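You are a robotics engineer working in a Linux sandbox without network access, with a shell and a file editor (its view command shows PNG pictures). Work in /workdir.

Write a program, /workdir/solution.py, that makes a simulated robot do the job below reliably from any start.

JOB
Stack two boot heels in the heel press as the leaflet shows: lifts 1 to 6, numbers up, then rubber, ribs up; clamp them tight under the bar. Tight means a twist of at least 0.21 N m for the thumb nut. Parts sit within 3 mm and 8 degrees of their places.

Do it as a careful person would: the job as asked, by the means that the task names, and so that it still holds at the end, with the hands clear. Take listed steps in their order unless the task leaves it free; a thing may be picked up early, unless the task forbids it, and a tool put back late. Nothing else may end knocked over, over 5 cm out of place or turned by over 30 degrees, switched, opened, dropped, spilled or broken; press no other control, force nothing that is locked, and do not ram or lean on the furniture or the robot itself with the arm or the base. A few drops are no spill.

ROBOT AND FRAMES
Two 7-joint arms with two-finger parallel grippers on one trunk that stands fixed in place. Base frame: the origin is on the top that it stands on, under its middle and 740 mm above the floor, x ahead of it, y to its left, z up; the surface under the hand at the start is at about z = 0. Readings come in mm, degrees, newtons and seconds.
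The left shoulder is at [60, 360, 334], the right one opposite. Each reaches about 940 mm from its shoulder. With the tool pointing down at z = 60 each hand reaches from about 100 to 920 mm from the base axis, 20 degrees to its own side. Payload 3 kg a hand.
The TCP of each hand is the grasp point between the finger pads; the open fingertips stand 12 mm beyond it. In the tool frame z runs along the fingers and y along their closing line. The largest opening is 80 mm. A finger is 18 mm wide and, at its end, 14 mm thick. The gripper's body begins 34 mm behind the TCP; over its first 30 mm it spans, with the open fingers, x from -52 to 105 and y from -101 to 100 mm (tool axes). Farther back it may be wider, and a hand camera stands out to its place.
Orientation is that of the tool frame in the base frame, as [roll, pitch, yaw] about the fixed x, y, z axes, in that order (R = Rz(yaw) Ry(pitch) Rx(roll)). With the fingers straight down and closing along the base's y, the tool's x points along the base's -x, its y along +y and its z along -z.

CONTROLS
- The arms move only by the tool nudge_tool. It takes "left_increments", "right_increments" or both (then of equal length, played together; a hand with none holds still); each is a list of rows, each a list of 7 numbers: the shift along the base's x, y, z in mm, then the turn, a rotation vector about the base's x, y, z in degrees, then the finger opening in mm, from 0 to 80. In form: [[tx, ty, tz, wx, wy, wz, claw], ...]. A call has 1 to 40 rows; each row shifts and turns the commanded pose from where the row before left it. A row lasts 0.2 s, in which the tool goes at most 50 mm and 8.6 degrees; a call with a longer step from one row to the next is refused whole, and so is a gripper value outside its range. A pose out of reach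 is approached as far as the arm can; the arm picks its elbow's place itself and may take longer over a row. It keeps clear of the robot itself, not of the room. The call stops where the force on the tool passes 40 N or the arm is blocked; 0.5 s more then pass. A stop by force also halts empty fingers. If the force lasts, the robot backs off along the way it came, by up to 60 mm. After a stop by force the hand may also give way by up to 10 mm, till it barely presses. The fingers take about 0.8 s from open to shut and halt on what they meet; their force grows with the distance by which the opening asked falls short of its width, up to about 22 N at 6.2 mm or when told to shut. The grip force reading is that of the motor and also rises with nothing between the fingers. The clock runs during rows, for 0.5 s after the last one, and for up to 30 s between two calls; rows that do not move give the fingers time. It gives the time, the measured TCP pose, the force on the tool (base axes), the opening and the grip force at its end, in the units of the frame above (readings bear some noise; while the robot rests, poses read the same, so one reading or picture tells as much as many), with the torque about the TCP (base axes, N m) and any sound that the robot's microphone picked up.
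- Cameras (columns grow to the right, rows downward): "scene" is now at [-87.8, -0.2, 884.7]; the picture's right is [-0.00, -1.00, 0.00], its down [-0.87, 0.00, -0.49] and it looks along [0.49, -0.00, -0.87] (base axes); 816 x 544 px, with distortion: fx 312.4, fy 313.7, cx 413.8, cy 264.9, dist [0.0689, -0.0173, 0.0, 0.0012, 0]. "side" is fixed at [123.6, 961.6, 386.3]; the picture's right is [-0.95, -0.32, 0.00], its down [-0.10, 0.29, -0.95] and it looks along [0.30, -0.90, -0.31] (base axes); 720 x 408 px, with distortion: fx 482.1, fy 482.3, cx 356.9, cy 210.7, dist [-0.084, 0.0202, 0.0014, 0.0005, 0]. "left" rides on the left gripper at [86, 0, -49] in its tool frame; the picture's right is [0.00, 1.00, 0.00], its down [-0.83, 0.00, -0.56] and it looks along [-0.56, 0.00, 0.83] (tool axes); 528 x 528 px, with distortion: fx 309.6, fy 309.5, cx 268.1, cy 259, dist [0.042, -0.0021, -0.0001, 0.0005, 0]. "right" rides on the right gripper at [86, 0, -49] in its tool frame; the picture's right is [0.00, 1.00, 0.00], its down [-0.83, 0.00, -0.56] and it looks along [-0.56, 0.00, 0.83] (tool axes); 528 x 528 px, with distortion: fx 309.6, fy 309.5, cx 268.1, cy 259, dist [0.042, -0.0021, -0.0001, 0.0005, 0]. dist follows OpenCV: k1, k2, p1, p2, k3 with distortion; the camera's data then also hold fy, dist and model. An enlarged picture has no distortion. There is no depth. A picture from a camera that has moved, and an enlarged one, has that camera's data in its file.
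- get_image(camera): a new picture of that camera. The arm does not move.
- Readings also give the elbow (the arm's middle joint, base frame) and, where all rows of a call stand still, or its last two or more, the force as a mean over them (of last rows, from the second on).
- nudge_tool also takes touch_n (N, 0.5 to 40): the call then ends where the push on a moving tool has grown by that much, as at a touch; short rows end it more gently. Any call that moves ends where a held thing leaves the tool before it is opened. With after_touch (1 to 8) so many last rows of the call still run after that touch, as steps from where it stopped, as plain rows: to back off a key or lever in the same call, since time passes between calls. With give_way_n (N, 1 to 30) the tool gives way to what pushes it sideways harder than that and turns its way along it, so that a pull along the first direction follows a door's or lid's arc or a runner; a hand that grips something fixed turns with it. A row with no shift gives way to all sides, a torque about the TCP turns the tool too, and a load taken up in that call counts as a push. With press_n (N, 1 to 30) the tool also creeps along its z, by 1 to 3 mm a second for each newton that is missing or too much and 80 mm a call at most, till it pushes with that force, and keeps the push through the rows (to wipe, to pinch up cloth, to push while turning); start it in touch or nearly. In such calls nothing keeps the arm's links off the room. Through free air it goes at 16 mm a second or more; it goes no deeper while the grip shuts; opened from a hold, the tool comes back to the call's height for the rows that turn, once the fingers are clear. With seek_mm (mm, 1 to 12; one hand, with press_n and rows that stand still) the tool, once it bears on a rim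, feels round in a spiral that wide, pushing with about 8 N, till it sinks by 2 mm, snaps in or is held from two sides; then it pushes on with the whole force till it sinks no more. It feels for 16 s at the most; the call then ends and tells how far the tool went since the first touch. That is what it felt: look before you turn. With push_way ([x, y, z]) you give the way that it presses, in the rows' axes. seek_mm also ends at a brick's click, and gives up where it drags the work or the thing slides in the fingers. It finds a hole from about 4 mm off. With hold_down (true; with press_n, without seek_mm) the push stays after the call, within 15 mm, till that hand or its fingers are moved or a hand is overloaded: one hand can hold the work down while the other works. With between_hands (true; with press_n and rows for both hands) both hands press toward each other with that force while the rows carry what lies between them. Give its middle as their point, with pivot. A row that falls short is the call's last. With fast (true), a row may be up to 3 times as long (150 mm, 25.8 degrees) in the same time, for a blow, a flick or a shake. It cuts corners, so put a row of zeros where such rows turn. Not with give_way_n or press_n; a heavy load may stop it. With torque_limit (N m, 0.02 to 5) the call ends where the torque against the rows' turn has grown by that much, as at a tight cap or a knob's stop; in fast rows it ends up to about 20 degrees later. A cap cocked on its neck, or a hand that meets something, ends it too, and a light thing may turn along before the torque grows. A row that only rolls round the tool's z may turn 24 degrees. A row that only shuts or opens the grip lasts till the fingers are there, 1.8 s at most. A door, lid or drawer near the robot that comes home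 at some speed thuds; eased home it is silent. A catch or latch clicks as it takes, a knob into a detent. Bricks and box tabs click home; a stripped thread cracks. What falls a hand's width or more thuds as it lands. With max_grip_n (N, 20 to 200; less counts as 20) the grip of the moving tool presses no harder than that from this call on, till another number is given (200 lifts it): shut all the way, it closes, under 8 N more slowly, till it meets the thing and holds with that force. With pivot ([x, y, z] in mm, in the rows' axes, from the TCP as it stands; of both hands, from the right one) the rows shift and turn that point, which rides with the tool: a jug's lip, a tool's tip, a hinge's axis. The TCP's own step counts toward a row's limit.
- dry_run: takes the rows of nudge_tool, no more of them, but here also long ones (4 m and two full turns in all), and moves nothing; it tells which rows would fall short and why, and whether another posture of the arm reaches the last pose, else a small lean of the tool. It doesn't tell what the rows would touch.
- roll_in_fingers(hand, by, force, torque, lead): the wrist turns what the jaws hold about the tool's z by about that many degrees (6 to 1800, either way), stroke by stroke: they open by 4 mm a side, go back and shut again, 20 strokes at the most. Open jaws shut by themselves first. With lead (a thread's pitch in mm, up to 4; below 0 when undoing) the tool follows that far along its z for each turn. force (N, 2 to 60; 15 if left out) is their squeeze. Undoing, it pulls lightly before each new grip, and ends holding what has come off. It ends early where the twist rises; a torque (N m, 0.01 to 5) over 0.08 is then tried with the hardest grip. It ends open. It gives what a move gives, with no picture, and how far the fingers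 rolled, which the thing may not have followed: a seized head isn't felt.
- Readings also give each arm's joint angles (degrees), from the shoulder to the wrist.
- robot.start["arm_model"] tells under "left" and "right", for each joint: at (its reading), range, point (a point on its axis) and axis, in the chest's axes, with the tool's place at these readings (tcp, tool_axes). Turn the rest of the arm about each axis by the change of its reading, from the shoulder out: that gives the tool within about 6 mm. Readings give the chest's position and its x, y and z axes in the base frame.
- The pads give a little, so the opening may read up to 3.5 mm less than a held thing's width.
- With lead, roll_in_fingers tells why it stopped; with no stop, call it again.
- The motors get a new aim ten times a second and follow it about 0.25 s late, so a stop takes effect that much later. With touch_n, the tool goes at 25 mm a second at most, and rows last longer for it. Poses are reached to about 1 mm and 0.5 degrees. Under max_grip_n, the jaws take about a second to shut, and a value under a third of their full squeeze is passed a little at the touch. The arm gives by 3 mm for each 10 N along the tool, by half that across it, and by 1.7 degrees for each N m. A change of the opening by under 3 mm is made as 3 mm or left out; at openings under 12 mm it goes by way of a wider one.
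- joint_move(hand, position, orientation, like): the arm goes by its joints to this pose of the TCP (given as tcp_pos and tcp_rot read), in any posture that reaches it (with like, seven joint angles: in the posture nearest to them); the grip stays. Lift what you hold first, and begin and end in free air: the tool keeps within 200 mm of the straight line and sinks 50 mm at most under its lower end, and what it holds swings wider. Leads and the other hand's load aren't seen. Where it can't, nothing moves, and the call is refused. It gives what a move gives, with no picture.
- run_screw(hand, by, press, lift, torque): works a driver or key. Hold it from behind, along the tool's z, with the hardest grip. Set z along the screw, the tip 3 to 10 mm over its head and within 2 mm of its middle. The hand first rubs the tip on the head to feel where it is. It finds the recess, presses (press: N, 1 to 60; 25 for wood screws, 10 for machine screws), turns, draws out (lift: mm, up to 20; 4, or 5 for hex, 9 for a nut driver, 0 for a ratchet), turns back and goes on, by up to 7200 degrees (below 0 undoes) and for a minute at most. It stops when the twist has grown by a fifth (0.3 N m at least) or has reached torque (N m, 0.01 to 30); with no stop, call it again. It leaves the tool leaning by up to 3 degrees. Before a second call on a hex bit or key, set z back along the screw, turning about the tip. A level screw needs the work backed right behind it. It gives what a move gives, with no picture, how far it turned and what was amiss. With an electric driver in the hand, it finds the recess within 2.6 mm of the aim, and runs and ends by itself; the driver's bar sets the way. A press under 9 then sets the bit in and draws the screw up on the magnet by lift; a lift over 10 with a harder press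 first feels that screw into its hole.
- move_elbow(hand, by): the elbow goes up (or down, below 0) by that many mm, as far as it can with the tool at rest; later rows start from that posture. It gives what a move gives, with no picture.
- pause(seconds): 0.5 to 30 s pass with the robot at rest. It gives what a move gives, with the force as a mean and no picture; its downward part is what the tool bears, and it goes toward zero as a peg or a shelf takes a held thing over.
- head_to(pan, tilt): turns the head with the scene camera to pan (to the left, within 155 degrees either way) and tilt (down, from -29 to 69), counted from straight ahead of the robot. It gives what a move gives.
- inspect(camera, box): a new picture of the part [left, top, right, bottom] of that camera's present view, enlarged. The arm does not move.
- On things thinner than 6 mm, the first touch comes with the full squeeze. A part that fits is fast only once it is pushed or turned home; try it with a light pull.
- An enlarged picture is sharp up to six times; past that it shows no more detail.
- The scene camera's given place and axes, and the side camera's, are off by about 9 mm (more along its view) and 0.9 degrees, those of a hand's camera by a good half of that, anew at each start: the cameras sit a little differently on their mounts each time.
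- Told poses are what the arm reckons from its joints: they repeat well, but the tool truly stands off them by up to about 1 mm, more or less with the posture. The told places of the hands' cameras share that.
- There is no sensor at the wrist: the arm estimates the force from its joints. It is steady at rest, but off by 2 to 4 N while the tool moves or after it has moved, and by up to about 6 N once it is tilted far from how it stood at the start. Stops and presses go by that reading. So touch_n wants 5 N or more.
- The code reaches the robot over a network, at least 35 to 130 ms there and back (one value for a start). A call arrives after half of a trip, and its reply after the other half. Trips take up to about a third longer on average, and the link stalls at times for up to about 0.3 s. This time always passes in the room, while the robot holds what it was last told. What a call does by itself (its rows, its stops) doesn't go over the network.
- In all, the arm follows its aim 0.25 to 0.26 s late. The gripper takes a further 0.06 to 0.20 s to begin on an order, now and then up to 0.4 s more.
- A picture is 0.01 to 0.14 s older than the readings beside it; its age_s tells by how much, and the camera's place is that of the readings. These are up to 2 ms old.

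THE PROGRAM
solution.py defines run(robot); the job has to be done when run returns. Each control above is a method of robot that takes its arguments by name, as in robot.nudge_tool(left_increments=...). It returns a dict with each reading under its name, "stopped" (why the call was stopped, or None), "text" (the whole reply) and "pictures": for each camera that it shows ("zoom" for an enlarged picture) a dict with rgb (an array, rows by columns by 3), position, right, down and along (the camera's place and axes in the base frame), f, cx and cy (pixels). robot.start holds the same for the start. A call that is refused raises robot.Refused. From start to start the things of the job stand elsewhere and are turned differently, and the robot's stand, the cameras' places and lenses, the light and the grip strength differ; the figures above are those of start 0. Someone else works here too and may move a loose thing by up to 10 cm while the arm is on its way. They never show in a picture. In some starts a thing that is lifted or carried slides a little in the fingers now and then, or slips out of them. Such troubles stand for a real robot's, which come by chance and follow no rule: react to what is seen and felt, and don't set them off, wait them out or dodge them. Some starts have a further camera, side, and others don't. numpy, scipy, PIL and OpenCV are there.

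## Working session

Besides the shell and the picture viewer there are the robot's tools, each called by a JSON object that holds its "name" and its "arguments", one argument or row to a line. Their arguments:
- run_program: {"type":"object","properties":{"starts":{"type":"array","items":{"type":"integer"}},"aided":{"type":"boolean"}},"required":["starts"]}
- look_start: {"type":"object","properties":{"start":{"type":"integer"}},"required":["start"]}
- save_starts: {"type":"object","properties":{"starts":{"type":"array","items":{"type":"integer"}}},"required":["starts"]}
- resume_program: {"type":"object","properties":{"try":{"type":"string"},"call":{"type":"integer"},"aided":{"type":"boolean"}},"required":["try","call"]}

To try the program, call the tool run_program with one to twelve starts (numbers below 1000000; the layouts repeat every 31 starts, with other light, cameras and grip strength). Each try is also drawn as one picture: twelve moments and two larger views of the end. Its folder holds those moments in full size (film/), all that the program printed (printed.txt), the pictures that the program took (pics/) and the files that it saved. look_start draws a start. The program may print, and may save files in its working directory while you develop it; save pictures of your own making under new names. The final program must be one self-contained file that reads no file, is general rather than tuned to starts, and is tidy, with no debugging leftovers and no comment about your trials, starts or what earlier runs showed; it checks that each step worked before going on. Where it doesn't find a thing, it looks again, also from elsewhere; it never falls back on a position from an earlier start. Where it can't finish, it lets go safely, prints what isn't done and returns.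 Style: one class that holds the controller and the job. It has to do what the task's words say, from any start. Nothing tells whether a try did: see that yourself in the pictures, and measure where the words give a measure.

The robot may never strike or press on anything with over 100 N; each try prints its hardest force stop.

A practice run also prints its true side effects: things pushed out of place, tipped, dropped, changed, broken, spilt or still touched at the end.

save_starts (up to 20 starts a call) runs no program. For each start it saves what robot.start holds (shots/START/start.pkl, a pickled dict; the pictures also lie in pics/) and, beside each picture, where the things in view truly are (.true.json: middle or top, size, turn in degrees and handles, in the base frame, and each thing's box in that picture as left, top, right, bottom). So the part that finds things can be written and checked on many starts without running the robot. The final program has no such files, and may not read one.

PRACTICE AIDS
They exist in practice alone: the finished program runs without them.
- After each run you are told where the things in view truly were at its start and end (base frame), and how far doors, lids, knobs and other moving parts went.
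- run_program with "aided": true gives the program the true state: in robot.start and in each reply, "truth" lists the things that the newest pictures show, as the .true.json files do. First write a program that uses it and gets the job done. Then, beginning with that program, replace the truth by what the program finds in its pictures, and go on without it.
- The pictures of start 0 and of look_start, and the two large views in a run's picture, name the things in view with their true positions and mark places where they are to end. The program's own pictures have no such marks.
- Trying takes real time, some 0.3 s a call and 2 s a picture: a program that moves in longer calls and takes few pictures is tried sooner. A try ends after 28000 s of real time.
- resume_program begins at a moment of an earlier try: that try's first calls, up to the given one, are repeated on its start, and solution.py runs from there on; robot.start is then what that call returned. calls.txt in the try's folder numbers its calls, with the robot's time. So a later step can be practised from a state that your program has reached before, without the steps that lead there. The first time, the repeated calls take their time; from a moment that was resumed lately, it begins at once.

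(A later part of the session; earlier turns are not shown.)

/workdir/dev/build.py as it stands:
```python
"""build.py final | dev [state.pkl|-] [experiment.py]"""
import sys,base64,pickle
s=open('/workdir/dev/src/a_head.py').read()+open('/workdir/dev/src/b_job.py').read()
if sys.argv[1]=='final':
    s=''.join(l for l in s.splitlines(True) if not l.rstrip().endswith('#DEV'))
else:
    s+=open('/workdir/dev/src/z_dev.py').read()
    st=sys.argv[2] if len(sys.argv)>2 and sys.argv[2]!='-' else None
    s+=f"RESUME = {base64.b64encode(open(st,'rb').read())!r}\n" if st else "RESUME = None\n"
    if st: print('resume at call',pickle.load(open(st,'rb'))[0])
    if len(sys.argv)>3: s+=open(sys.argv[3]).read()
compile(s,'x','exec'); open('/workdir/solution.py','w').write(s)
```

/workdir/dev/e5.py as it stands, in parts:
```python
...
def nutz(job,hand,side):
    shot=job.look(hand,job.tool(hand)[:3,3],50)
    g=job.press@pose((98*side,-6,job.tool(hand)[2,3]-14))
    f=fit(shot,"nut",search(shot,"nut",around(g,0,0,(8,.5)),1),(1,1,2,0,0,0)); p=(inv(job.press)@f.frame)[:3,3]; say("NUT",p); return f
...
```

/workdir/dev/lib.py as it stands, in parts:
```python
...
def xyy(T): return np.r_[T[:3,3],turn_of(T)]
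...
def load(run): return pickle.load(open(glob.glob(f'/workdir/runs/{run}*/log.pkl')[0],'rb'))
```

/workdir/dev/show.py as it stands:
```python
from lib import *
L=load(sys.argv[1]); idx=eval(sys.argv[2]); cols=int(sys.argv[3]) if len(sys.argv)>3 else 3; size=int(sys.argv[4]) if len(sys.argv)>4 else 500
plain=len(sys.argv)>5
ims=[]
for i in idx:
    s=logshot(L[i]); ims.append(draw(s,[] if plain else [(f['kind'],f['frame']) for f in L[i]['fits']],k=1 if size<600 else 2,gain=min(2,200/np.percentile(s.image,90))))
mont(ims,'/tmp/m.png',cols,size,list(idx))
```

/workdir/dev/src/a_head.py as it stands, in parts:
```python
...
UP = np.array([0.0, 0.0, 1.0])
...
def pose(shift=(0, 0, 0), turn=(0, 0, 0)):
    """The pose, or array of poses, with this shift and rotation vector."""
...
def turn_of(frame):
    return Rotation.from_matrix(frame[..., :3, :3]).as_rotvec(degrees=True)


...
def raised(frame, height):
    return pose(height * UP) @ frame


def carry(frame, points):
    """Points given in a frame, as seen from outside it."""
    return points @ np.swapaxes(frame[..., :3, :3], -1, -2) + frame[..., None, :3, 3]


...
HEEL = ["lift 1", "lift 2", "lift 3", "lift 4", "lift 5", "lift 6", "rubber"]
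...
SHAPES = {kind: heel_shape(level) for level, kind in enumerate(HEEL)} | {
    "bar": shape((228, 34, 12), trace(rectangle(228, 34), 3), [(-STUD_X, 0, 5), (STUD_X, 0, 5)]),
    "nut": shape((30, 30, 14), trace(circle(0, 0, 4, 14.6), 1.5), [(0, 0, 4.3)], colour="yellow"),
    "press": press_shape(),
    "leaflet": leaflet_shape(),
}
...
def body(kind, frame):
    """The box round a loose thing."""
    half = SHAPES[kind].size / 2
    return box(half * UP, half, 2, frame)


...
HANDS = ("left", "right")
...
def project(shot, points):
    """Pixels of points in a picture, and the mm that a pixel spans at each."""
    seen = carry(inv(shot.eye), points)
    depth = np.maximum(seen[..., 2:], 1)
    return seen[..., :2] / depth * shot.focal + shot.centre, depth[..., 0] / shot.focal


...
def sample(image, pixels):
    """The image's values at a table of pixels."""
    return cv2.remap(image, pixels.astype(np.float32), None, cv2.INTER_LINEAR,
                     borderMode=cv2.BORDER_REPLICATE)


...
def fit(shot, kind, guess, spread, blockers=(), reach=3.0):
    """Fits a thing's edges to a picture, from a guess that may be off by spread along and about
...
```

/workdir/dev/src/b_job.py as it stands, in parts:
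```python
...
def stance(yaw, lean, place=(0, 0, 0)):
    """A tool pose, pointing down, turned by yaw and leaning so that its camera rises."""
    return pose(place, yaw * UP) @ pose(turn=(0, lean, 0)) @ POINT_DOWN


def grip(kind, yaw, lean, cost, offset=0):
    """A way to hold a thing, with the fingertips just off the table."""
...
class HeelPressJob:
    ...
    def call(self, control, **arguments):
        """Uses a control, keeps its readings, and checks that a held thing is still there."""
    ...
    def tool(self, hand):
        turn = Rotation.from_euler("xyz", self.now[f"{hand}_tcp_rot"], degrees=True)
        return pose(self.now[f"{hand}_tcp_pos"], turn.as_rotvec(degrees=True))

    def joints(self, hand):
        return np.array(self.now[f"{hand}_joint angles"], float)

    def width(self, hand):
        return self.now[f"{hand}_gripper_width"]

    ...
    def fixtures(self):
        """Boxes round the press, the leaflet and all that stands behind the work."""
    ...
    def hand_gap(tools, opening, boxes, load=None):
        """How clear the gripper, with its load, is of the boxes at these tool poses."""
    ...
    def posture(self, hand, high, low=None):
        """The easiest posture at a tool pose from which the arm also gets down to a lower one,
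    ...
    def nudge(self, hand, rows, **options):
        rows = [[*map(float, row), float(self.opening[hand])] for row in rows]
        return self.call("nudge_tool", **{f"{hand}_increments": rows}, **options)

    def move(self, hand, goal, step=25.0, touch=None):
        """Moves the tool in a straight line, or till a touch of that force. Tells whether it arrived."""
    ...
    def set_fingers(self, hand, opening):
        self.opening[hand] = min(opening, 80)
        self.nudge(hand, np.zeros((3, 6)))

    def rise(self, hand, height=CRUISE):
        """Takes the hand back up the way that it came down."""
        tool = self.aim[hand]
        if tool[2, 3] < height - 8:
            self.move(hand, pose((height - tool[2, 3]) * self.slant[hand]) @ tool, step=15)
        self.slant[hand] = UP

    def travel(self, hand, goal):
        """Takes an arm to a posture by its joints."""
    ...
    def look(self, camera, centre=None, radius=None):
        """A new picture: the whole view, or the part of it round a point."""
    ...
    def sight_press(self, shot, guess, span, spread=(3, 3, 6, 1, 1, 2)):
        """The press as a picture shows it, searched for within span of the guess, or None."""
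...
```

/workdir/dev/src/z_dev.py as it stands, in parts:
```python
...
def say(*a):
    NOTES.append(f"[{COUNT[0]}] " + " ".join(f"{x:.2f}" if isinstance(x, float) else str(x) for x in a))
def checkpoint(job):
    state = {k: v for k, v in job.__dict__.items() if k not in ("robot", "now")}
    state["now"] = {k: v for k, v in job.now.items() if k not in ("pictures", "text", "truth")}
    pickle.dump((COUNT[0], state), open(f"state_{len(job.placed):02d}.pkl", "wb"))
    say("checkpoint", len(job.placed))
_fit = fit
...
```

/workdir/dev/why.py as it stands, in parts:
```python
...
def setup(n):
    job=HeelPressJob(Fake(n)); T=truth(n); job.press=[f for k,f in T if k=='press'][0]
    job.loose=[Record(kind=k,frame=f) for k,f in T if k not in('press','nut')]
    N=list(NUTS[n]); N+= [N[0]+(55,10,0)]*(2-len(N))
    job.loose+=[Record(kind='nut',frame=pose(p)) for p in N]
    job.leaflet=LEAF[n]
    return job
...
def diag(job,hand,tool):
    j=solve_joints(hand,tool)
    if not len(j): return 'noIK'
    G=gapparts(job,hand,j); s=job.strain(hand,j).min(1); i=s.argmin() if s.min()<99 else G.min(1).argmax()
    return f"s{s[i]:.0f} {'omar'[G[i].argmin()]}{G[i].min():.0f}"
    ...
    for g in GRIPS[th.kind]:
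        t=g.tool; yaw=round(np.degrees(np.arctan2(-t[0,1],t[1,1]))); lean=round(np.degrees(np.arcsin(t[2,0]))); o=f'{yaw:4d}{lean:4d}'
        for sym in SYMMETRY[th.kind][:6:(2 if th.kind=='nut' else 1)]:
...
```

```bash
cd /workdir/dev; cp e5.py e7.py; cat >> e7.py <<'E'
def yaw(job,hand): return job.now[hand+"_tcp_rot"][2]
def step(job,hand,angle):
    n=int(np.ceil(angle/4)); job.opening[hand]=0; y0=yaw(job,hand)
    r=job.nudge(hand,[np.zeros(6)]*2+[(0,0,0,0,0,-angle/n)]*n+[np.zeros(6)]); a=r[hand+"_wrist_torque"][2]; d=(y0-yaw(job,hand))%360; F=r[hand+"_contact_force"]
    a2=job.robot.robot.pause(seconds=1)[hand+"_wrist_torque"][2]
    job.opening[hand]=37; r2=job.nudge(hand,np.zeros((2,6))); b=r2[hand+"_wrist_torque"][2]
    say("STEP",round(d,1),r["stopped"],"twist",round(a-b,2),round(a2-b,2),np.subtract(F,r2[hand+"_contact_force"]),r["text"].split("head pan")[1][22:])
    return a-b
def EXPERIMENT(job):
    hand="right"; tool=job.aim[hand]=job.tool(hand); hits=0
    for i in range(24):
        t=step(job,hand,24); tool=raised(tool,-24/360*1.25)
        job.aim[hand]=job.tool(hand); job.move(hand,tool)
        if i%4==3: nutz(job,hand,-1)
        hits+=t>0.3
        if hits>1: break
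    nutz(job,hand,-1); job.rise(hand); checkpoint(job)
E
python3 build.py dev ../runs/020_start0/state_17.pkl e7.py
```

```text
resume at call 511
```

{"name": "resume_program", "arguments": {
  "try": "021_start0",
  "call": 675
}}

```text
start 0: the program ran to its end; ended at 1288 s after 65 calls; force stops 0; side effects: none; picture: runs/022_start0/film.png
truly, at the start (base frame, mm): heel press middle [232.0, 97.0, 44.0], turned -98.0 degrees; heel lift middle [211.0, 397.0, 4.0], turned -77.0 degrees; heel lift middle [426.0, -219.0, 4.0], turned -65.0 degrees; heel lift middle [197.0, -75.0, 4.0], turned -110.0 degrees; heel lift middle [335.0, 277.0, 4.0], turned -100.0 degrees; heel lift middle [238.0, -172.0, 4.0], turned -104.0 degrees; heel lift middle [428.0, 360.0, 4.0], turned -75.0 degrees; heel lift middle [315.0, -86.0, 4.0], turned -101.0 degrees; heel lift middle [223.0, 281.0, 4.0], turned -90.0 degrees; heel lift middle [461.0, -7.0, 4.0], turned -114.0 degrees; heel lift middle [318.0, 409.0, 4.0], turned -97.0 degrees; heel lift middle [465.0, 262.0, 4.0], turned -106.0 degrees; heel lift middle [413.0, -136.0, 4.0], turned -79.0 degrees; rubber top piece middle [444.0, 185.0, 3.0], turned -88.0 degrees; rubber top piece middle [314.0, -169.0, 3.0], turned -101.0 degrees; clamp bar middle [356.0, 109.0, 6.0], turned -78.0 degrees
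truly, at the end (base frame, mm): heel press middle [231.0, 96.0, 44.0], turned -97.0 degrees; heel lift middle [242.0, 138.0, 17.0], turned -97.0 degrees; heel lift middle [231.0, 54.0, 17.0], turned -97.0 degrees; heel lift middle [229.0, 55.0, 24.0], turned -97.0 degrees; heel lift middle [240.0, 138.0, 24.0], turned -97.0 degrees; heel lift middle [228.0, 55.0, 31.0], turned -97.0 degrees; heel lift middle [238.0, 138.0, 31.0], turned -97.0 degrees; heel lift middle [226.0, 55.0, 38.0], turned -97.0 degrees; heel lift middle [237.0, 138.0, 38.0], turned -97.0 degrees; heel lift middle [225.0, 55.0, 45.0], turned -97.0 degrees; heel lift middle [235.0, 138.0, 45.0], turned -97.0 degrees; heel lift middle [234.0, 138.0, 52.0], turned -97.0 degrees; heel lift middle [223.0, 56.0, 52.0], turned -97.0 degrees; rubber top piece middle [232.0, 139.0, 58.0], turned -97.0 degrees; rubber top piece middle [221.0, 55.0, 59.0], turned -98.0 degrees; clamp bar middle [225.0, 98.0, 67.0], turned 83.0 degrees
placed 17
calls 561 pictures 4 real 252
```

```bash
cd /workdir/dev; grep -E "STEP|NUT" ../runs/022_start0/notes.txt | sed 's/(right hand)//' | cut -c1-200; tail -7 ../runs/022_start0/notes.txt | cut -c1-150; python3 show.py 022 "[0,-1]" 2 500 plain
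```

```text
[513] STEP 23.60 None twist 0.20 0.14 [0.  0.2 0. ] 
[516] STEP 24.10 None twist 0.22 0.14 [ 0.9 -3.4 -0.2] 
[519] STEP 23.70 None twist 0.12 0.08 [ 0.9 -0.3  0. ] 
[522] STEP 24.40 None twist -0.06 -0.07 [ 3.  -1.1  0. ] 
[524] NUT [-97.2   -8.11  72.84]
[526] STEP 23.90 None twist 0.02 -0.01 [ 0.3  0.6 -0.1] 
[529] STEP 24.10 None twist 0.15 0.11 [ 3.9 -3.5  0. ] 
[532] STEP 23.50 None twist 0.10 0.09 [ 1.8 -3.3 -0.3] 
[535] STEP 23.60 None twist 0.22 0.14 [ 0.9 -4.6  0.8] 
[537] NUT [-97.1   -7.87  72.9 ]
[539] STEP 23.70 None twist 0.21 0.16 [ 1.1 -3.4  0.7] 
[542] STEP 23.60 None twist 0.04 0.09 [ 0.   0.7 -0.5] 
[545] STEP 23.40 None twist 0.25 0.17 [ 1.  -4.5  0.2] 
[548] STEP 23.10 None twist 0.31 0.25 [ 2.  -3.9 -0.1] 
[550] NUT [-97.32  -7.98  72.68]
[552] STEP 23.80 None twist 0.25 0.19 [-2.2  2.3  0.5] 
[555] STEP 23.40 None twist 0.10 0.05 [2.1 0.4 0.1] 
[558] STEP 23.30 None twist 0.43 0.31 [-2.   3.5  0.9] 
[560] NUT [-97.16  -7.71  72.9 ]
[558]     nudge r t1284 [238.7 193.6  89.5] q [ 43  36  24 110  18  51  53]  F [ 0.7  0.2 -1.2] w 36.70 
[558] STEP 23.30 None twist 0.43 0.31 [-2.   3.5  0.9] 
[559]     nudge r t1286 [238.4 194.9  89.4] q [ 46  40  24 101   6  64  41]  F [ 0.9  1.2 -2.1] w 36.70 
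[560]   fit#3 nut at [237.3 194.5  71.9] d [ 0.8 -1.7  3.5  0.   0.   0. ] seen 1.00 match 0.93 holes 1.00
[560] NUT [-97.16  -7.71  72.9 ]
[561]     nudge r t1288 [237.6 194.7 135.2] q [ 45  35  25 101   7  68  42]  F [ 1.1  1.5 -1.1] w 36.70 
[561] checkpoint 17
```

View /tmp/m.png

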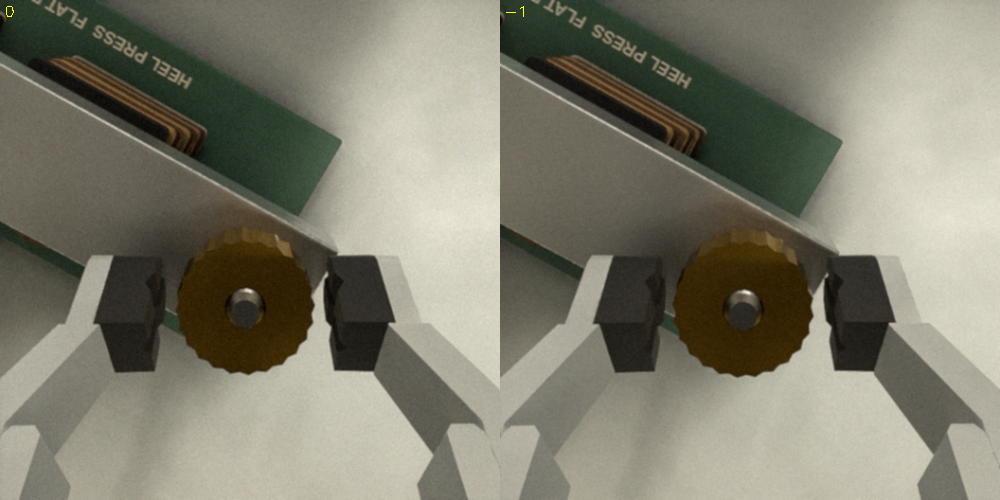

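```bash
cd /workdir/dev; cp e7.py e8.py; cat >> e8.py <<'E'
def step(job,hand,angle,n):
    job.opening[hand]=0; y0=yaw(job,hand)
    r=job.nudge(hand,[np.zeros(6)]*2+[(0,0,0,0,0,-angle/n)]*n); a=r[hand+"_wrist_torque"][2]; d=(y0-yaw(job,hand))%360; F=r[hand+"_contact_force"]; w=job.width(hand); g=r[hand+"_grasp_force"]
    job.opening[hand]=37; r2=job.nudge(hand,np.zeros((1,6))); b=r2[hand+"_wrist_torque"][2]
    say("STEP",round(d,1),r["stopped"],"twist",round(a-b,2),"raw",a,b,"w",w,g,np.subtract(F,r2[hand+"_contact_force"]),r["text"].split("head pan")[1][22:])
    return a-b
def EXPERIMENT(job):
    hand="right"; P=carry(job.press,np.array([[98,-6,135.]]))[0]
    way=job.posture(hand,stance(30,0,P)); job.travel(hand,way.joints[0])
    job.move(hand,stance(30,0,P-(0,0,30)))
    shot=job.look(hand); job.press=job.sight_press(shot,job.press,0,(2,2,1,0,0,1))
    f=fit(shot,"nut",job.press@pose((98,-6,74)),(1,1,1,0,0,0))
    tool=stance(30,0,f.frame[:3,3]+(0,0,15)); job.move(hand,tool); nutz(job,hand,1)
    for i in range(5):
        for k in range(5): step(job,hand,10,2)
        tool=raised(tool,-0.1); job.aim[hand]=job.tool(hand); job.move(hand,tool); nutz(job,hand,1)
    job.rise(hand); checkpoint(job)
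E
python3 build.py dev ../runs/022_start0/state_17.pkl e8.py; tail -1 ../runs/022_start0/calls.txt
```

```text
resume at call 561
740 1287.6 s nudge_tool
```

{"name": "resume_program", "arguments": {
  "try": "022_start0",
  "call": 740
}}

```text
start 0: the program ran to its end; ended at 1383 s after 67 calls; force stops 0; side effects: none; picture: runs/023_start0/film.png
truly, at the start (base frame, mm): heel press middle [232.0, 97.0, 44.0], turned -98.0 degrees; heel lift middle [211.0, 397.0, 4.0], turned -77.0 degrees; heel lift middle [426.0, -219.0, 4.0], turned -65.0 degrees; heel lift middle [197.0, -75.0, 4.0], turned -110.0 degrees; heel lift middle [335.0, 277.0, 4.0], turned -100.0 degrees; heel lift middle [238.0, -172.0, 4.0], turned -104.0 degrees; heel lift middle [428.0, 360.0, 4.0], turned -75.0 degrees; heel lift middle [315.0, -86.0, 4.0], turned -101.0 degrees; heel lift middle [223.0, 281.0, 4.0], turned -90.0 degrees; heel lift middle [461.0, -7.0, 4.0], turned -114.0 degrees; heel lift middle [318.0, 409.0, 4.0], turned -97.0 degrees; heel lift middle [465.0, 262.0, 4.0], turned -106.0 degrees; heel lift middle [413.0, -136.0, 4.0], turned -79.0 degrees; rubber top piece middle [444.0, 185.0, 3.0], turned -88.0 degrees; rubber top piece middle [314.0, -169.0, 3.0], turned -101.0 degrees; clamp bar middle [356.0, 109.0, 6.0], turned -78.0 degrees
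truly, at the end (base frame, mm): heel press middle [231.0, 96.0, 44.0], turned -97.0 degrees; heel lift middle [242.0, 138.0, 17.0], turned -97.0 degrees; heel lift middle [231.0, 54.0, 17.0], turned -97.0 degrees; heel lift middle [229.0, 55.0, 24.0], turned -97.0 degrees; heel lift middle [240.0, 137.0, 24.0], turned -97.0 degrees; heel lift middle [227.0, 55.0, 31.0], turned -97.0 degrees; heel lift middle [238.0, 138.0, 31.0], turned -97.0 degrees; heel lift middle [226.0, 55.0, 38.0], turned -97.0 degrees; heel lift middle [237.0, 138.0, 38.0], turned -97.0 degrees; heel lift middle [225.0, 55.0, 45.0], turned -97.0 degrees; heel lift middle [235.0, 138.0, 45.0], turned -97.0 degrees; heel lift middle [234.0, 138.0, 52.0], turned -97.0 degrees; heel lift middle [223.0, 55.0, 52.0], turned -97.0 degrees; rubber top piece middle [232.0, 138.0, 58.0], turned -97.0 degrees; rubber top piece middle [221.0, 55.0, 58.0], turned -98.0 degrees; clamp bar middle [224.0, 98.0, 67.0], turned 83.0 degrees
placed 17
calls 628 pictures 7 real 187
```

```bash
cd /workdir/dev; grep -E "STEP|NUT" ../runs/023_start0/notes.txt | sed 's/(right hand)//' | cut -c1-200; python3 show.py 023 "[1,2,3,4,5,6]" 3 400 plain
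```

```text
[567] NUT [97.65 -6.02 74.1 ]
[569] STEP 9.80 None twist 0.06 raw -0.08 -0.14 w 28.60 22.30 [-0.2  0.3  0. ] 
[571] STEP 9.90 None twist 0.05 raw -0.24 -0.29 w 28.60 22.10 [0.  0.7 0. ] 
[573] STEP 9.70 None twist 0.14 raw -0.22 -0.36 w 28.60 21.70 [0.5 0.  0. ] 
[575] STEP 10.20 None twist 0.12 raw 0.11 -0.01 w 28.60 21.90 [-0.3 -0.2  0.9] 
[577] STEP 9.90 None twist 0.08 raw 0.00 -0.08 w 28.60 21.60 [0.7 0.5 0. ] 
[579] NUT [97.8  -5.88 74.06]
[581] STEP 9.60 None twist 0.08 raw -0.12 -0.20 w 29.40 22.40 [-0.7  0.5 -0.1] 
[583] STEP 9.70 None twist 0.15 raw -0.05 -0.20 w 29.40 22.20 [0.5 0.6 0. ] 
[585] STEP 9.90 None twist 0.11 raw -0.08 -0.19 w 29.40 22.00 [0.1 0.  0.3] 
[587] STEP 10.00 None twist 0.08 raw -0.08 -0.16 w 29.40 22.30 [-0.7  0.2  0.3] 
[589] STEP 9.70 None twist 0.09 raw -0.08 -0.17 w 29.40 21.90 [-0.7  0.7  0. ] 
[591] NUT [97.74 -5.93 74.01]
[593] STEP 9.60 None twist 0.11 raw -0.05 -0.16 w 28.60 22.00 [-0.1  0.4  0. ] 
[595] STEP 9.50 None twist 0.16 raw 0.04 -0.12 w 28.60 22.00 [ 0.8  0.2 -0.2] 
[597] STEP 9.70 None twist 0.18 raw 0.05 -0.13 w 28.60 21.60 [-0.4  0.6 -0.1] 
[599] STEP 9.90 None twist 0.15 raw -0.07 -0.22 w 28.60 22.00 [ 0.5 -1.6  3.8] 
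[601] STEP 9.90 None twist 0.17 raw 0.03 -0.14 w 28.60 21.70 [0.1 0.1 0. ] 
[603] NUT [97.71 -5.88 74.05]
[605] STEP 9.90 None twist 0.05 raw -0.09 -0.14 w 29.40 22.20 [-0.3  0.   0.8] 
[607] STEP 9.70 None twist 0.16 raw 0.13 -0.03 w 28.60 22.50 [0.  0.3 0. ] 
[609] STEP 9.70 None twist 0.27 raw 0.09 -0.18 w 28.60 22.10 [0.5 0.  0.6] 
[611] STEP 9.80 None twist 0.22 raw 0.04 -0.18 w 28.60 21.70 [ 1.3  0.5 -0.1] 
[613] STEP 9.70 None twist 0.27 raw -0.10 -0.37 w 28.60 21.60 [0.  0.4 0.3] 
[615] NUT [97.92 -5.93 73.9 ]
[617] STEP 9.90 None twist 0.04 raw -0.14 -0.18 w 29.10 21.90 [0.1 0.1 0. ] 
[619] STEP 9.70 None twist 0.27 raw 0.14 -0.13 w 28.60 21.70 [ 0.  -0.5  0.1] 
[621] STEP 9.30 None twist 0.21 raw -0.01 -0.22 w 28.60 21.90 [ 0.4 -1.5  0.6] 
[623] STEP 9.50 None twist 0.21 raw 0.02 -0.19 w 29.10 22.30 [ 0.2 -1.   3.4] 
[625] STEP 9.70 None twist 0.13 raw -0.07 -0.20 w 29.40 22.20 [0.3 0.1 0.2] 
[627] NUT [97.78 -5.87 73.78]
```

View /tmp/m.png

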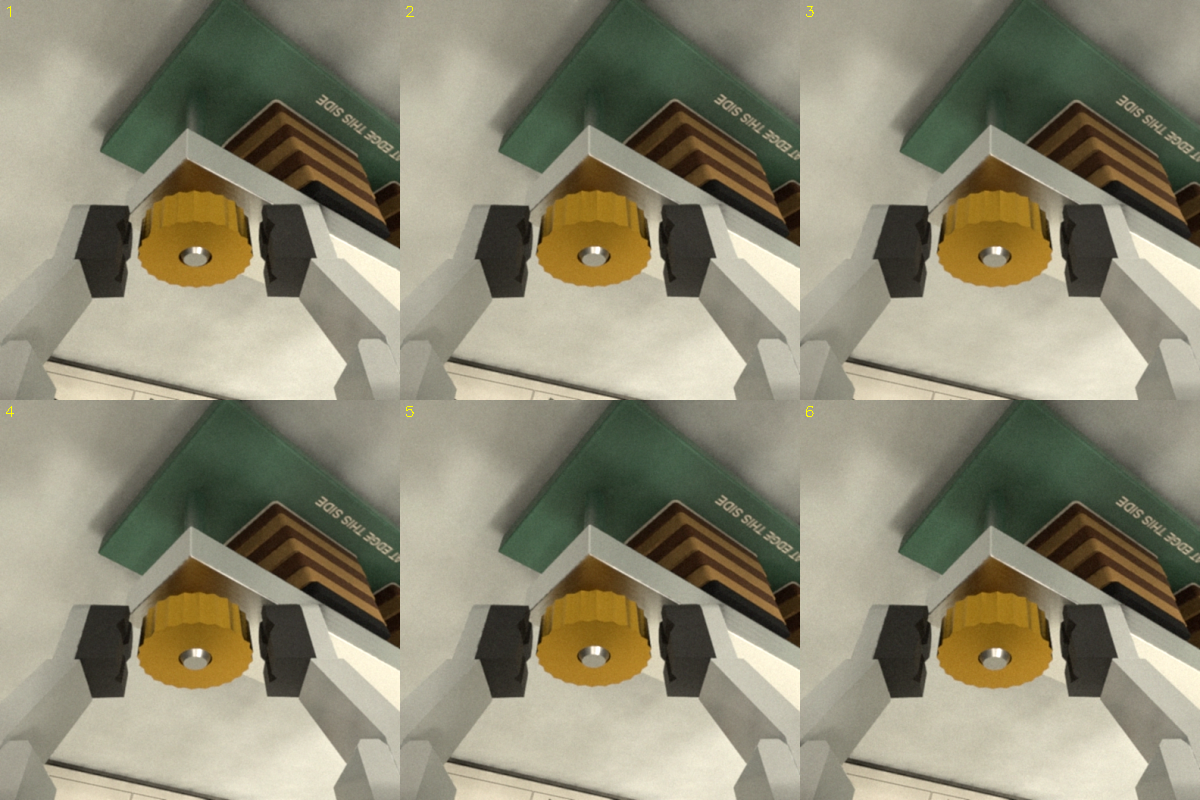

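```bash
cd /workdir/dev; cp e8.py e9.py; cat >> e9.py <<'E'
def phase(job,hand,centre):
    shot=job.look(hand,centre+12*UP,24)
    f=_fit(shot,"nut",pose(centre),(1,1,1,0,0,0)); c=f.frame[:3,3]
    toward=np.degrees(np.arctan2(*(shot.eye[:3,3]-c)[1::-1]))
    a=np.radians(toward+np.arange(-45,45,.5)); P=np.array([np.c_[c[0]+14.7*np.cos(a),c[1]+14.7*np.sin(a),np.full(len(a),c[2]+z)] for z in np.arange(6,12.1,1)])
    v=sample(shot.image,project(shot,P)[0]).mean((0,2)); v=v-cv2.GaussianBlur(v[None],None,12)[0]; v*=np.hanning(len(v))
    z=(v*np.exp(24j*a)).sum(); return np.degrees(np.angle(z))/24%15, abs(z)/abs(v).sum()
def EXPERIMENT(job):
    hand="right"; P=carry(job.press,np.array([[98,-6,73.8]]))[0]
    job.move(hand,stance(30,0,P+(0,0,30))); shot=job.look(hand); f=fit(shot,"nut",pose(P),(1,1,1,0,0,0)); c=f.frame[:3,3]
    tool=stance(30,0,c+(0,0,14.5)); job.move(hand,tool)
    for i in range(2):
        job.set_fingers(hand,0); say("PH start",*phase(job,hand,c),job.now[hand+"_wrist_torque"][2],job.width(hand))
        for k in range(10):
            r=job.nudge(hand,[(0,0,0,0,0,-4)]); say("PH",yaw(job,hand),*phase(job,hand,c),r[hand+"_wrist_torque"][2],job.width(hand))
        job.set_fingers(hand,37); say("PH open",*phase(job,hand,c),job.now[hand+"_wrist_torque"][2])
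        job.aim[hand]=job.tool(hand); job.move(hand,tool)
    nutz(job,hand,1)
    for t in (0.25,0.35,0.45):
        r=job.call("roll_in_fingers",hand=hand,by=180,force=60,torque=t,lead=0.01); say("ROLL",t,r["text"].split("head pan")[1][22:].replace("\n"," "))
        job.aim[hand]=job.tool(hand); job.move(hand,tool); nutz(job,hand,1)
    job.rise(hand); checkpoint(job)
E
python3 build.py dev ../runs/023_start0/state_17.pkl e9.py; tail -1 ../runs/023_start0/calls.txt
```

```text
resume at call 628
807 1382.5 s nudge_tool
```

{"name": "resume_program", "arguments": {
  "try": "023_start0",
  "call": 807
}}

```text
start 0: the program ran to its end; ended at 1487 s after 64 calls; force stops 0; side effects: none; picture: runs/024_start0/film.png
truly, at the start (base frame, mm): heel press middle [232.0, 97.0, 44.0], turned -98.0 degrees; heel lift middle [211.0, 397.0, 4.0], turned -77.0 degrees; heel lift middle [426.0, -219.0, 4.0], turned -65.0 degrees; heel lift middle [197.0, -75.0, 4.0], turned -110.0 degrees; heel lift middle [335.0, 277.0, 4.0], turned -100.0 degrees; heel lift middle [238.0, -172.0, 4.0], turned -104.0 degrees; heel lift middle [428.0, 360.0, 4.0], turned -75.0 degrees; heel lift middle [315.0, -86.0, 4.0], turned -101.0 degrees; heel lift middle [223.0, 281.0, 4.0], turned -90.0 degrees; heel lift middle [461.0, -7.0, 4.0], turned -114.0 degrees; heel lift middle [318.0, 409.0, 4.0], turned -97.0 degrees; heel lift middle [465.0, 262.0, 4.0], turned -106.0 degrees; heel lift middle [413.0, -136.0, 4.0], turned -79.0 degrees; rubber top piece middle [444.0, 185.0, 3.0], turned -88.0 degrees; rubber top piece middle [314.0, -169.0, 3.0], turned -101.0 degrees; clamp bar middle [356.0, 109.0, 6.0], turned -78.0 degrees
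truly, at the end (base frame, mm): heel press middle [231.0, 95.0, 44.0], turned -97.0 degrees; heel lift middle [241.0, 137.0, 17.0], turned -97.0 degrees; heel lift middle [231.0, 54.0, 17.0], turned -97.0 degrees; heel lift middle [229.0, 54.0, 24.0], turned -97.0 degrees; heel lift middle [240.0, 137.0, 24.0], turned -97.0 degrees; heel lift middle [227.0, 54.0, 31.0], turned -97.0 degrees; heel lift middle [238.0, 137.0, 31.0], turned -97.0 degrees; heel lift middle [226.0, 54.0, 38.0], turned -97.0 degrees; heel lift middle [237.0, 138.0, 38.0], turned -97.0 degrees; heel lift middle [224.0, 54.0, 45.0], turned -97.0 degrees; heel lift middle [235.0, 137.0, 45.0], turned -97.0 degrees; heel lift middle [234.0, 137.0, 52.0], turned -97.0 degrees; heel lift middle [223.0, 54.0, 52.0], turned -97.0 degrees; rubber top piece middle [231.0, 137.0, 58.0], turned -97.0 degrees; rubber top piece middle [221.0, 54.0, 58.0], turned -98.0 degrees; clamp bar middle [224.0, 97.0, 67.0], turned 83.0 degrees
placed 17
calls 692 pictures 29 real 225
```

```bash
cd /workdir/dev; grep -E "PH|NUT|ROLL" ../runs/024_start0/notes.txt | sed 's/(right hand)//' | cut -c1-200; python3 show.py 024 "[1,4,7,11]" 4 400 plain
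```

```text
[633] PH start 9.97 0.50 -0.10 28.80
[635] PH -153.20 8.95 0.43 0.16 28.80
[637] PH -157.20 5.54 0.39 0.15 28.80
[639] PH -161.40 0.61 0.39 0.18 28.60
[641] PH -165.20 11.60 0.34 0.14 28.60
[643] PH -169.30 8.30 0.26 0.17 28.80
[645] PH -173.20 4.55 0.19 0.16 28.80
[647] PH -177.50 3.63 0.19 -0.04 29.10
[649] PH 178.70 3.91 0.18 -0.10 29.40
[651] PH 174.70 4.96 0.07 -0.02 29.40
[653] PH 170.50 4.12 0.09 -0.06 29.70
[655] PH open 4.20 0.09 -0.17
[658] PH start 4.07 0.48 -0.10 29.10
[660] PH -153.60 4.01 0.44 -0.04 29.40
[662] PH -157.60 3.80 0.38 -0.16 29.40
[664] PH -161.80 2.60 0.38 -0.10 29.40
[666] PH -165.70 2.84 0.36 -0.13 29.10
[668] PH -169.90 3.88 0.28 -0.16 28.80
[670] PH -173.30 3.91 0.21 0.05 28.60
[672] PH -177.50 2.79 0.18 0.08 28.80
[674] PH 178.50 1.47 0.14 -0.01 29.10
[676] PH 174.50 3.04 0.15 -0.06 29.40
[678] PH 170.50 3.68 0.15 0.11 29.40
[680] PH open 12.95 0.04 -0.05
[682] NUT [97.89 -5.88 73.86]
[683] ROLL 0.25 ingers rolled: 31.0 strokes: 2 stopped: the twist at the wrist rose to the torque asked for
[685] NUT [97.91 -5.8  73.64]
[686] ROLL 0.35 ingers rolled: 180.0 strokes: 4
[688] NUT [98.29 -5.62 73.56]
[689] ROLL 0.45 ingers rolled: 180.0 strokes: 2
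[691] NUT [98.44 -5.77 73.68]
```

View /tmp/m.png

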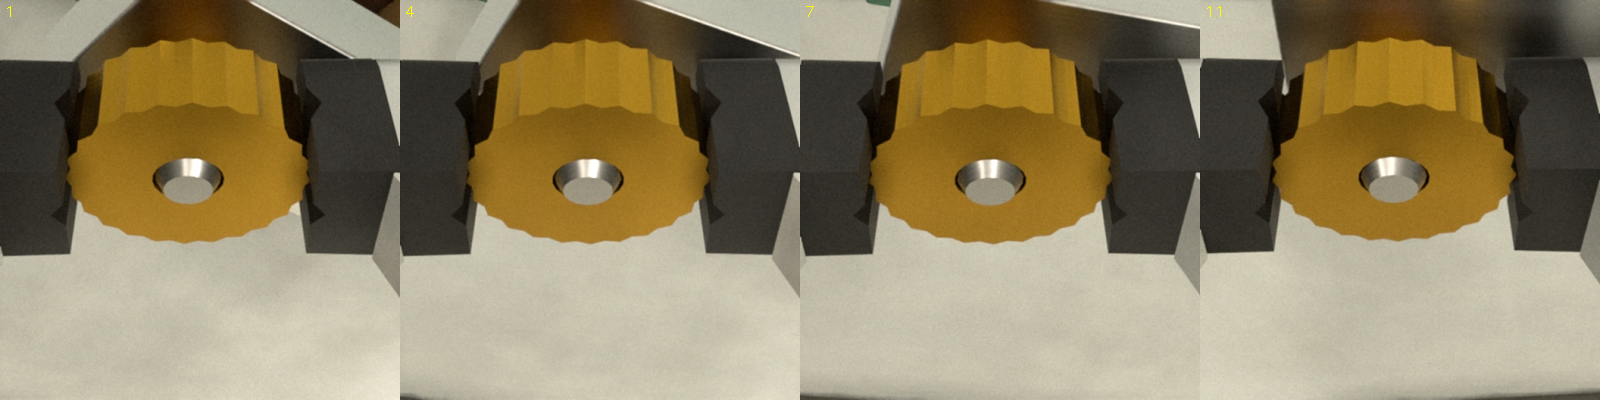

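```bash
cd /workdir/dev; cat > t.py <<'E'
from why import *
for n in eval(sys.argv[1]):
  job=setup(n)
  for th in job.loose:
    P=th.frame[:3,3]; R=np.hypot(P[0]-60,P[1]-360)
    if R>165: continue
    lv=HEEL.index(th.kind) if th.kind in HEEL else 9
    boxes=job.fixtures()+[body(t.kind,t.frame) for t in job.loose if t is not th and (t.kind not in HEEL or HEEL.index(t.kind)>lv)]
    y0=turn_of(th.frame)[2]; W=SHAPES[th.kind].size[0]
    o=''
    for yaw in range(-180,180,10):
        best=99
        for lean in (-20,-10,0,20,30,40,50):
            T=th.frame@stance(yaw,lean,(0,0,grip(th.kind,90,lean,0).tool[2,3])); sl=T[:3,2]/T[2,2]
            if job.hand_gap(pose(np.outer(np.arange(0,120,10),sl))@T,W+10,boxes).min()<1: continue
            for hand in HANDS:
                w=job.posture(hand,pose(120*sl)@T,T)
                if w: best=min(best,w.costs.min())
        o+=('|' if yaw%90==0 else '')+('.' if best==99 else '%d'%min(9,best/2))
    print(f'{n:2d} {th.kind[-1]} {P[0]:3.0f},{P[1]:3.0f} R{R:.0f}',o,flush=True)
E
export OMP_NUM_THREADS=1; (python3 t.py "range(0,31,2)" > /tmp/a.txt & python3 t.py "range(1,31,2)" >/tmp/b.txt; wait); echo "                  -180      -90       0         90"; cat /tmp/a.txt /tmp/b.txt | sort -n
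```

```text
                  -180      -90       0         90
 0 1 211,397 R155 |.....011.|.........|...000011|1111112..
 2 1 205,416 R155 |2......22|.........|......000|111111112
 4 1 198,412 R147 |12.......|22.......|........0|011111111
 5 1 184,382 R126 |.........|.........|.........|.0111111.
 5 4 188,280 R151 |........0|0000.....|...0....2|.........
 8 1 205,377 R146 |2........|00011....|.......10|000111111
11 1  70,209 R151 |432111...|.........|......0..|.........
11 4 155,246 R148 |..1...000|.........|.........|.........
12 1 178,403 R126 |.........|.........|......111|11111....
12 4 148,239 R150 |..110....|0........|4........|.........
13 1 182,394 R127 |.........|.........|.........|.01111112
14 1 205,376 R146 |..100012.|.........|.00001111|1112.....
14 4 177,255 R157 |.....00..|.........|.0.......|.........
15 1 170,295 R128 |.........|.........|.........|.........
16 1 213,363 R153 |..0000000|.23......|.00000111|1112.....
16 4 133,224 R154 |.1..110..|.........|.2.......|.........
24 1 131,489 R147 |1112.....|.........|.........|..1111111
26 1 209,376 R150 |2.......0|0000.....|.......00|001111111
26 4 206,286 R164 |.00000...|.00......|.........|0002.....
28 4 196,268 R164 |....00000|.........|.1.......|..102....
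29 1 213,365 R153 |.....000.|....2....|....00000|...1112..
30 3 124,215 R158 |11110000.|........3|320110000|.......21
```

```bash
cd /workdir/dev; cat > t.py <<'E'
from why import *
n=int(sys.argv[1]); job=setup(n); x,y=map(float,sys.argv[2:4])
th=min(job.loose,key=lambda t:norm(t.frame[:2,3]-(x,y))); print(th.kind,xyy(th.frame),xyy(job.press))
print([(t.kind,t.frame[:2,3].astype(int)) for t in job.loose if norm(t.frame[:2,3]-(x,y))<160])
lv=HEEL.index(th.kind); boxes=job.fixtures()+[body(t.kind,t.frame) for t in job.loose if t is not th and (t.kind not in HEEL or HEEL.index(t.kind)>lv)]
W=SHAPES[th.kind].size[0]
for yaw in list(range(-170,-80,10))+list(range(20,100,10)):
    o=f'{yaw:4d}'
    for lean in (10,20,25) if yaw<0 else (40,45,50,55):
        T=th.frame@stance(yaw,lean*np.sign(yaw),(0,0,grip(th.kind,90,lean,0).tool[2,3])); sl=T[:3,2]/T[2,2]
        c=np.array([job.hand_gap(pose(np.outer(np.arange(0,120,10),sl))@T,W+7,[b]).min() for b in boxes])
        o+=f' |{lean} g{c.min():3.0f} b{c.argmin():<2d}'+(f" L {diag(job,'left',T):9s} R {diag(job,'right',T):9s}" if c.min()>-5 else ' '*24)
    print(o)
E
python3 t.py 15 170 295
```

```text
lift 1 [170. 295.   0.   0.   0. -88.] [223. 104.   0.  -0.  -0. -97.]
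[('lift 1', array([170, 295])), ('lift 4', array([249, 285]))]
-170 |10 g-29 b12                         |20 g-17 b12                         |25 g-13 b12                        
-160 |10 g-20 b12                         |20 g -5 b12 L s6 o29    R s2 a21    |25 g -3 b6  L s6 r34    R s2 a26   
-150 |10 g-22 b12                         |20 g-18 b4                          |25 g-18 b4                         
-140 |10 g-22 b12                         |20 g -7 b12                         |25 g -3 b4  L s6 r34    R s1 a32   
-130 |10 g-22 b12                         |20 g -7 b12                         |25 g  4 b12 L s6 r37    R s1 a32   
-120 |10 g-22 b12                         |20 g -7 b12                         |25 g  4 b12 L s6 o40    R s1 a32   
-110 |10 g-22 b12                         |20 g -7 b12                         |25 g  4 b12 L s6 o40    R s1 a32   
-100 |10 g-22 b12                         |20 g -7 b12                         |25 g  0 b4  L s6 o40    R s1 a32   
 -90 |10 g-22 b12                         |20 g -6 b12                         |25 g -7 b4                         
  20 |40 g-10 b12                         |45 g-18 b4                          |50 g-26 b4                          |55 g-30 b4                         
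  30 |40 g-19 b4                          |45 g-23 b4                          |50 g-34 b4                          |55 g-46 b4                         
  40 |40 g-17 b12                         |45 g-18 b4                          |50 g-27 b4                          |55 g-31 b4                         
  50 |40 g-18 b12                         |45 g-10 b4                          |50 g-19 b4                          |55 g-22 b4                         
  60 |40 g-18 b12                         |45 g-17 b4                          |50 g-25 b4                          |55 g-29 b4                         
  70 |40 g-18 b12                         |45 g-24 b4                          |50 g-31 b4                          |55 g-27 b4                         
  80 |40 g-22 b4                          |45 g-24 b4                          |50 g-25 b4                          |55 g-23 b4                         
  90 |40 g-14 b4                          |45 g-14 b4                          |50 g-14 b4                          |55 g-12 b4                         
```

```bash
cd /workdir/dev; grep -h "joints allow" ../runs/*/notes.txt ../runs/*/printed.txt 2>/dev/null | head -3; python3 - <<'E'
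import pickle
s=pickle.load(open('/workdir/runs/020_start0/state_17.pkl','rb'))[1]
print({k:v for k,v in s['now'].items() if 'allow' in k}, [k for k in s['now'] if not k.startswith(('left_','right_'))])
E
```

```text
left joints allow a turn about the tool's z of: [230.0, -120.0]
dict_keys(['stopped', 'text', 'time', 'left_tcp_pos', 'left_tcp_rot', 'left_contact_force', 'left_wrist_torque', 'left_gripper_width', 'left_grasp_force', 'left_joint angles', 'left_elbow', 'right_tcp_pos', 'right_tcp_rot', 'right_contact_force', 'right_wrist_torque', 'right_gripper_width', 'right_grasp_force', 'right_joint angles', 'right_elbow', "left joints allow a turn about the tool's z of", 'chest position', 'chest axes', 'head pan, tilt', 'truth', 'pictures'])
right joints allow a turn about the tool's z of: [170.0, -260.0]
{"left joints allow a turn about the tool's z of": [240.0, -90.0], "right joints allow a turn about the tool's z of": [90.0, -290.0]} ['stopped', 'time', 'chest position', 'chest axes', 'head pan, tilt', 'arm_model', "left joints allow a turn about the tool's z of", "right joints allow a turn about the tool's z of", '1.04 times; it has an f, cx and cy of its own', '4.77 times; it has an f, cx and cy of its own', '3.10 times; it has an f, cx and cy of its own', '1.48 times; it has an f, cx and cy of its own', '4.27 times; it has an f, cx and cy of its own', '3.99 times; it has an f, cx and cy of its own', '4.02 times; it has an f, cx and cy of its own', '4.44 times; it has an f, cx and cy of its own', '1.60 times; it has an f, cx and cy of its own', '1.03 times; it has an f, cx and cy of its own', '1.29 times; it has an f, cx and cy of its own', '1.69 times; it has an f, cx and cy of its own', 'stopped in row 28 (left hand)', '1.31 times; it has an f, cx and cy of its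 own', '1.65 times; it has an f, cx and cy of its own', '1.26 times; it has an f, cx and cy of its own', '1.64 times; it has an f, cx and cy of its own', 'stopped in row 24 (left hand)', '1.67 times; it has an f, cx and cy of its own', '1.22 times; it has an f, cx and cy of its own', '1.66 times; it has an f, cx and cy of its own', '1.24 times; it has an f, cx and cy of its own', '1.16 times; it has an f, cx and cy of its own', '1.63 times; it has an f, cx and cy of its own', '1.86 times; it has an f, cx and cy of its own', 'stopped in row 17 (left hand)', '1.12 times; it has an f, cx and cy of its own', '1.78 times; it has an f, cx and cy of its own', 'stopped in row 7 (left hand)', 'stopped in row 5 (left hand)', 'stopped in row 6 (left hand)', 'stopped in row 11 (left hand)', '1.14 times; it has an f, cx and cy of its own', '1.71 times; it has an f, cx and cy of its own', '1.08 times; it has an f, cx and cy of its own', '1.70 times; it has an f, cx and cy of its own', '1.07 times; it has an f, cx and cy of its own', '1.73 times; it has an f, cx and cy of its own', '1.05 times; it has an f, cx and cy of its own', '1.72 times; it has an f, cx and cy of its own', '1.80 times; it has an f, cx and cy of its own', 'stopped in row 13 (right hand)', '1.52 times; it has an f, cx and cy of its own', '1.94 times; it has an f, cx and cy of its own', 'stopped in row 12 (right hand)']
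```

```bash
cd /workdir/dev; ls; wc src/*; cat build.py
```

```text
base.py
brief.sh
build.py
cams4.pkl
col.py
e1.py
e2.py
e3.py
e4.py
e5.py
e6.py
e7.py
e8.py
e9.py
geo.py
he4.pkl
kin.py
leaf.pkl
leaf.py
lib.py
m1.py
m2.py
m3.py
m4.py
m5.py
m6.py
m7.py
mont.py
nutpos.py
nuts.pkl
plan_test.py
pt.sh
show.py
src
t.py
why.py
  411  2765 20056 src/a_head.py
  738  4254 37663 src/b_job.py
   61   332  3381 src/z_dev.py
 1210  7351 61100 total
"""build.py final | dev [state.pkl|-] [experiment.py]"""
import sys,base64,pickle
s=open('/workdir/dev/src/a_head.py').read()+open('/workdir/dev/src/b_job.py').read()
if sys.argv[1]=='final':
    s=''.join(l for l in s.splitlines(True) if not l.rstrip().endswith('#DEV'))
else:
    s+=open('/workdir/dev/src/z_dev.py').read()
    st=sys.argv[2] if len(sys.argv)>2 and sys.argv[2]!='-' else None
    s+=f"RESUME = {base64.b64encode(open(st,'rb').read())!r}\n" if st else "RESUME = None\n"
    if st: print('resume at call',pickle.load(open(st,'rb'))[0])
    if len(sys.argv)>3: s+=open(sys.argv[3]).read()
compile(s,'x','exec'); open('/workdir/solution.py','w').write(s)
```

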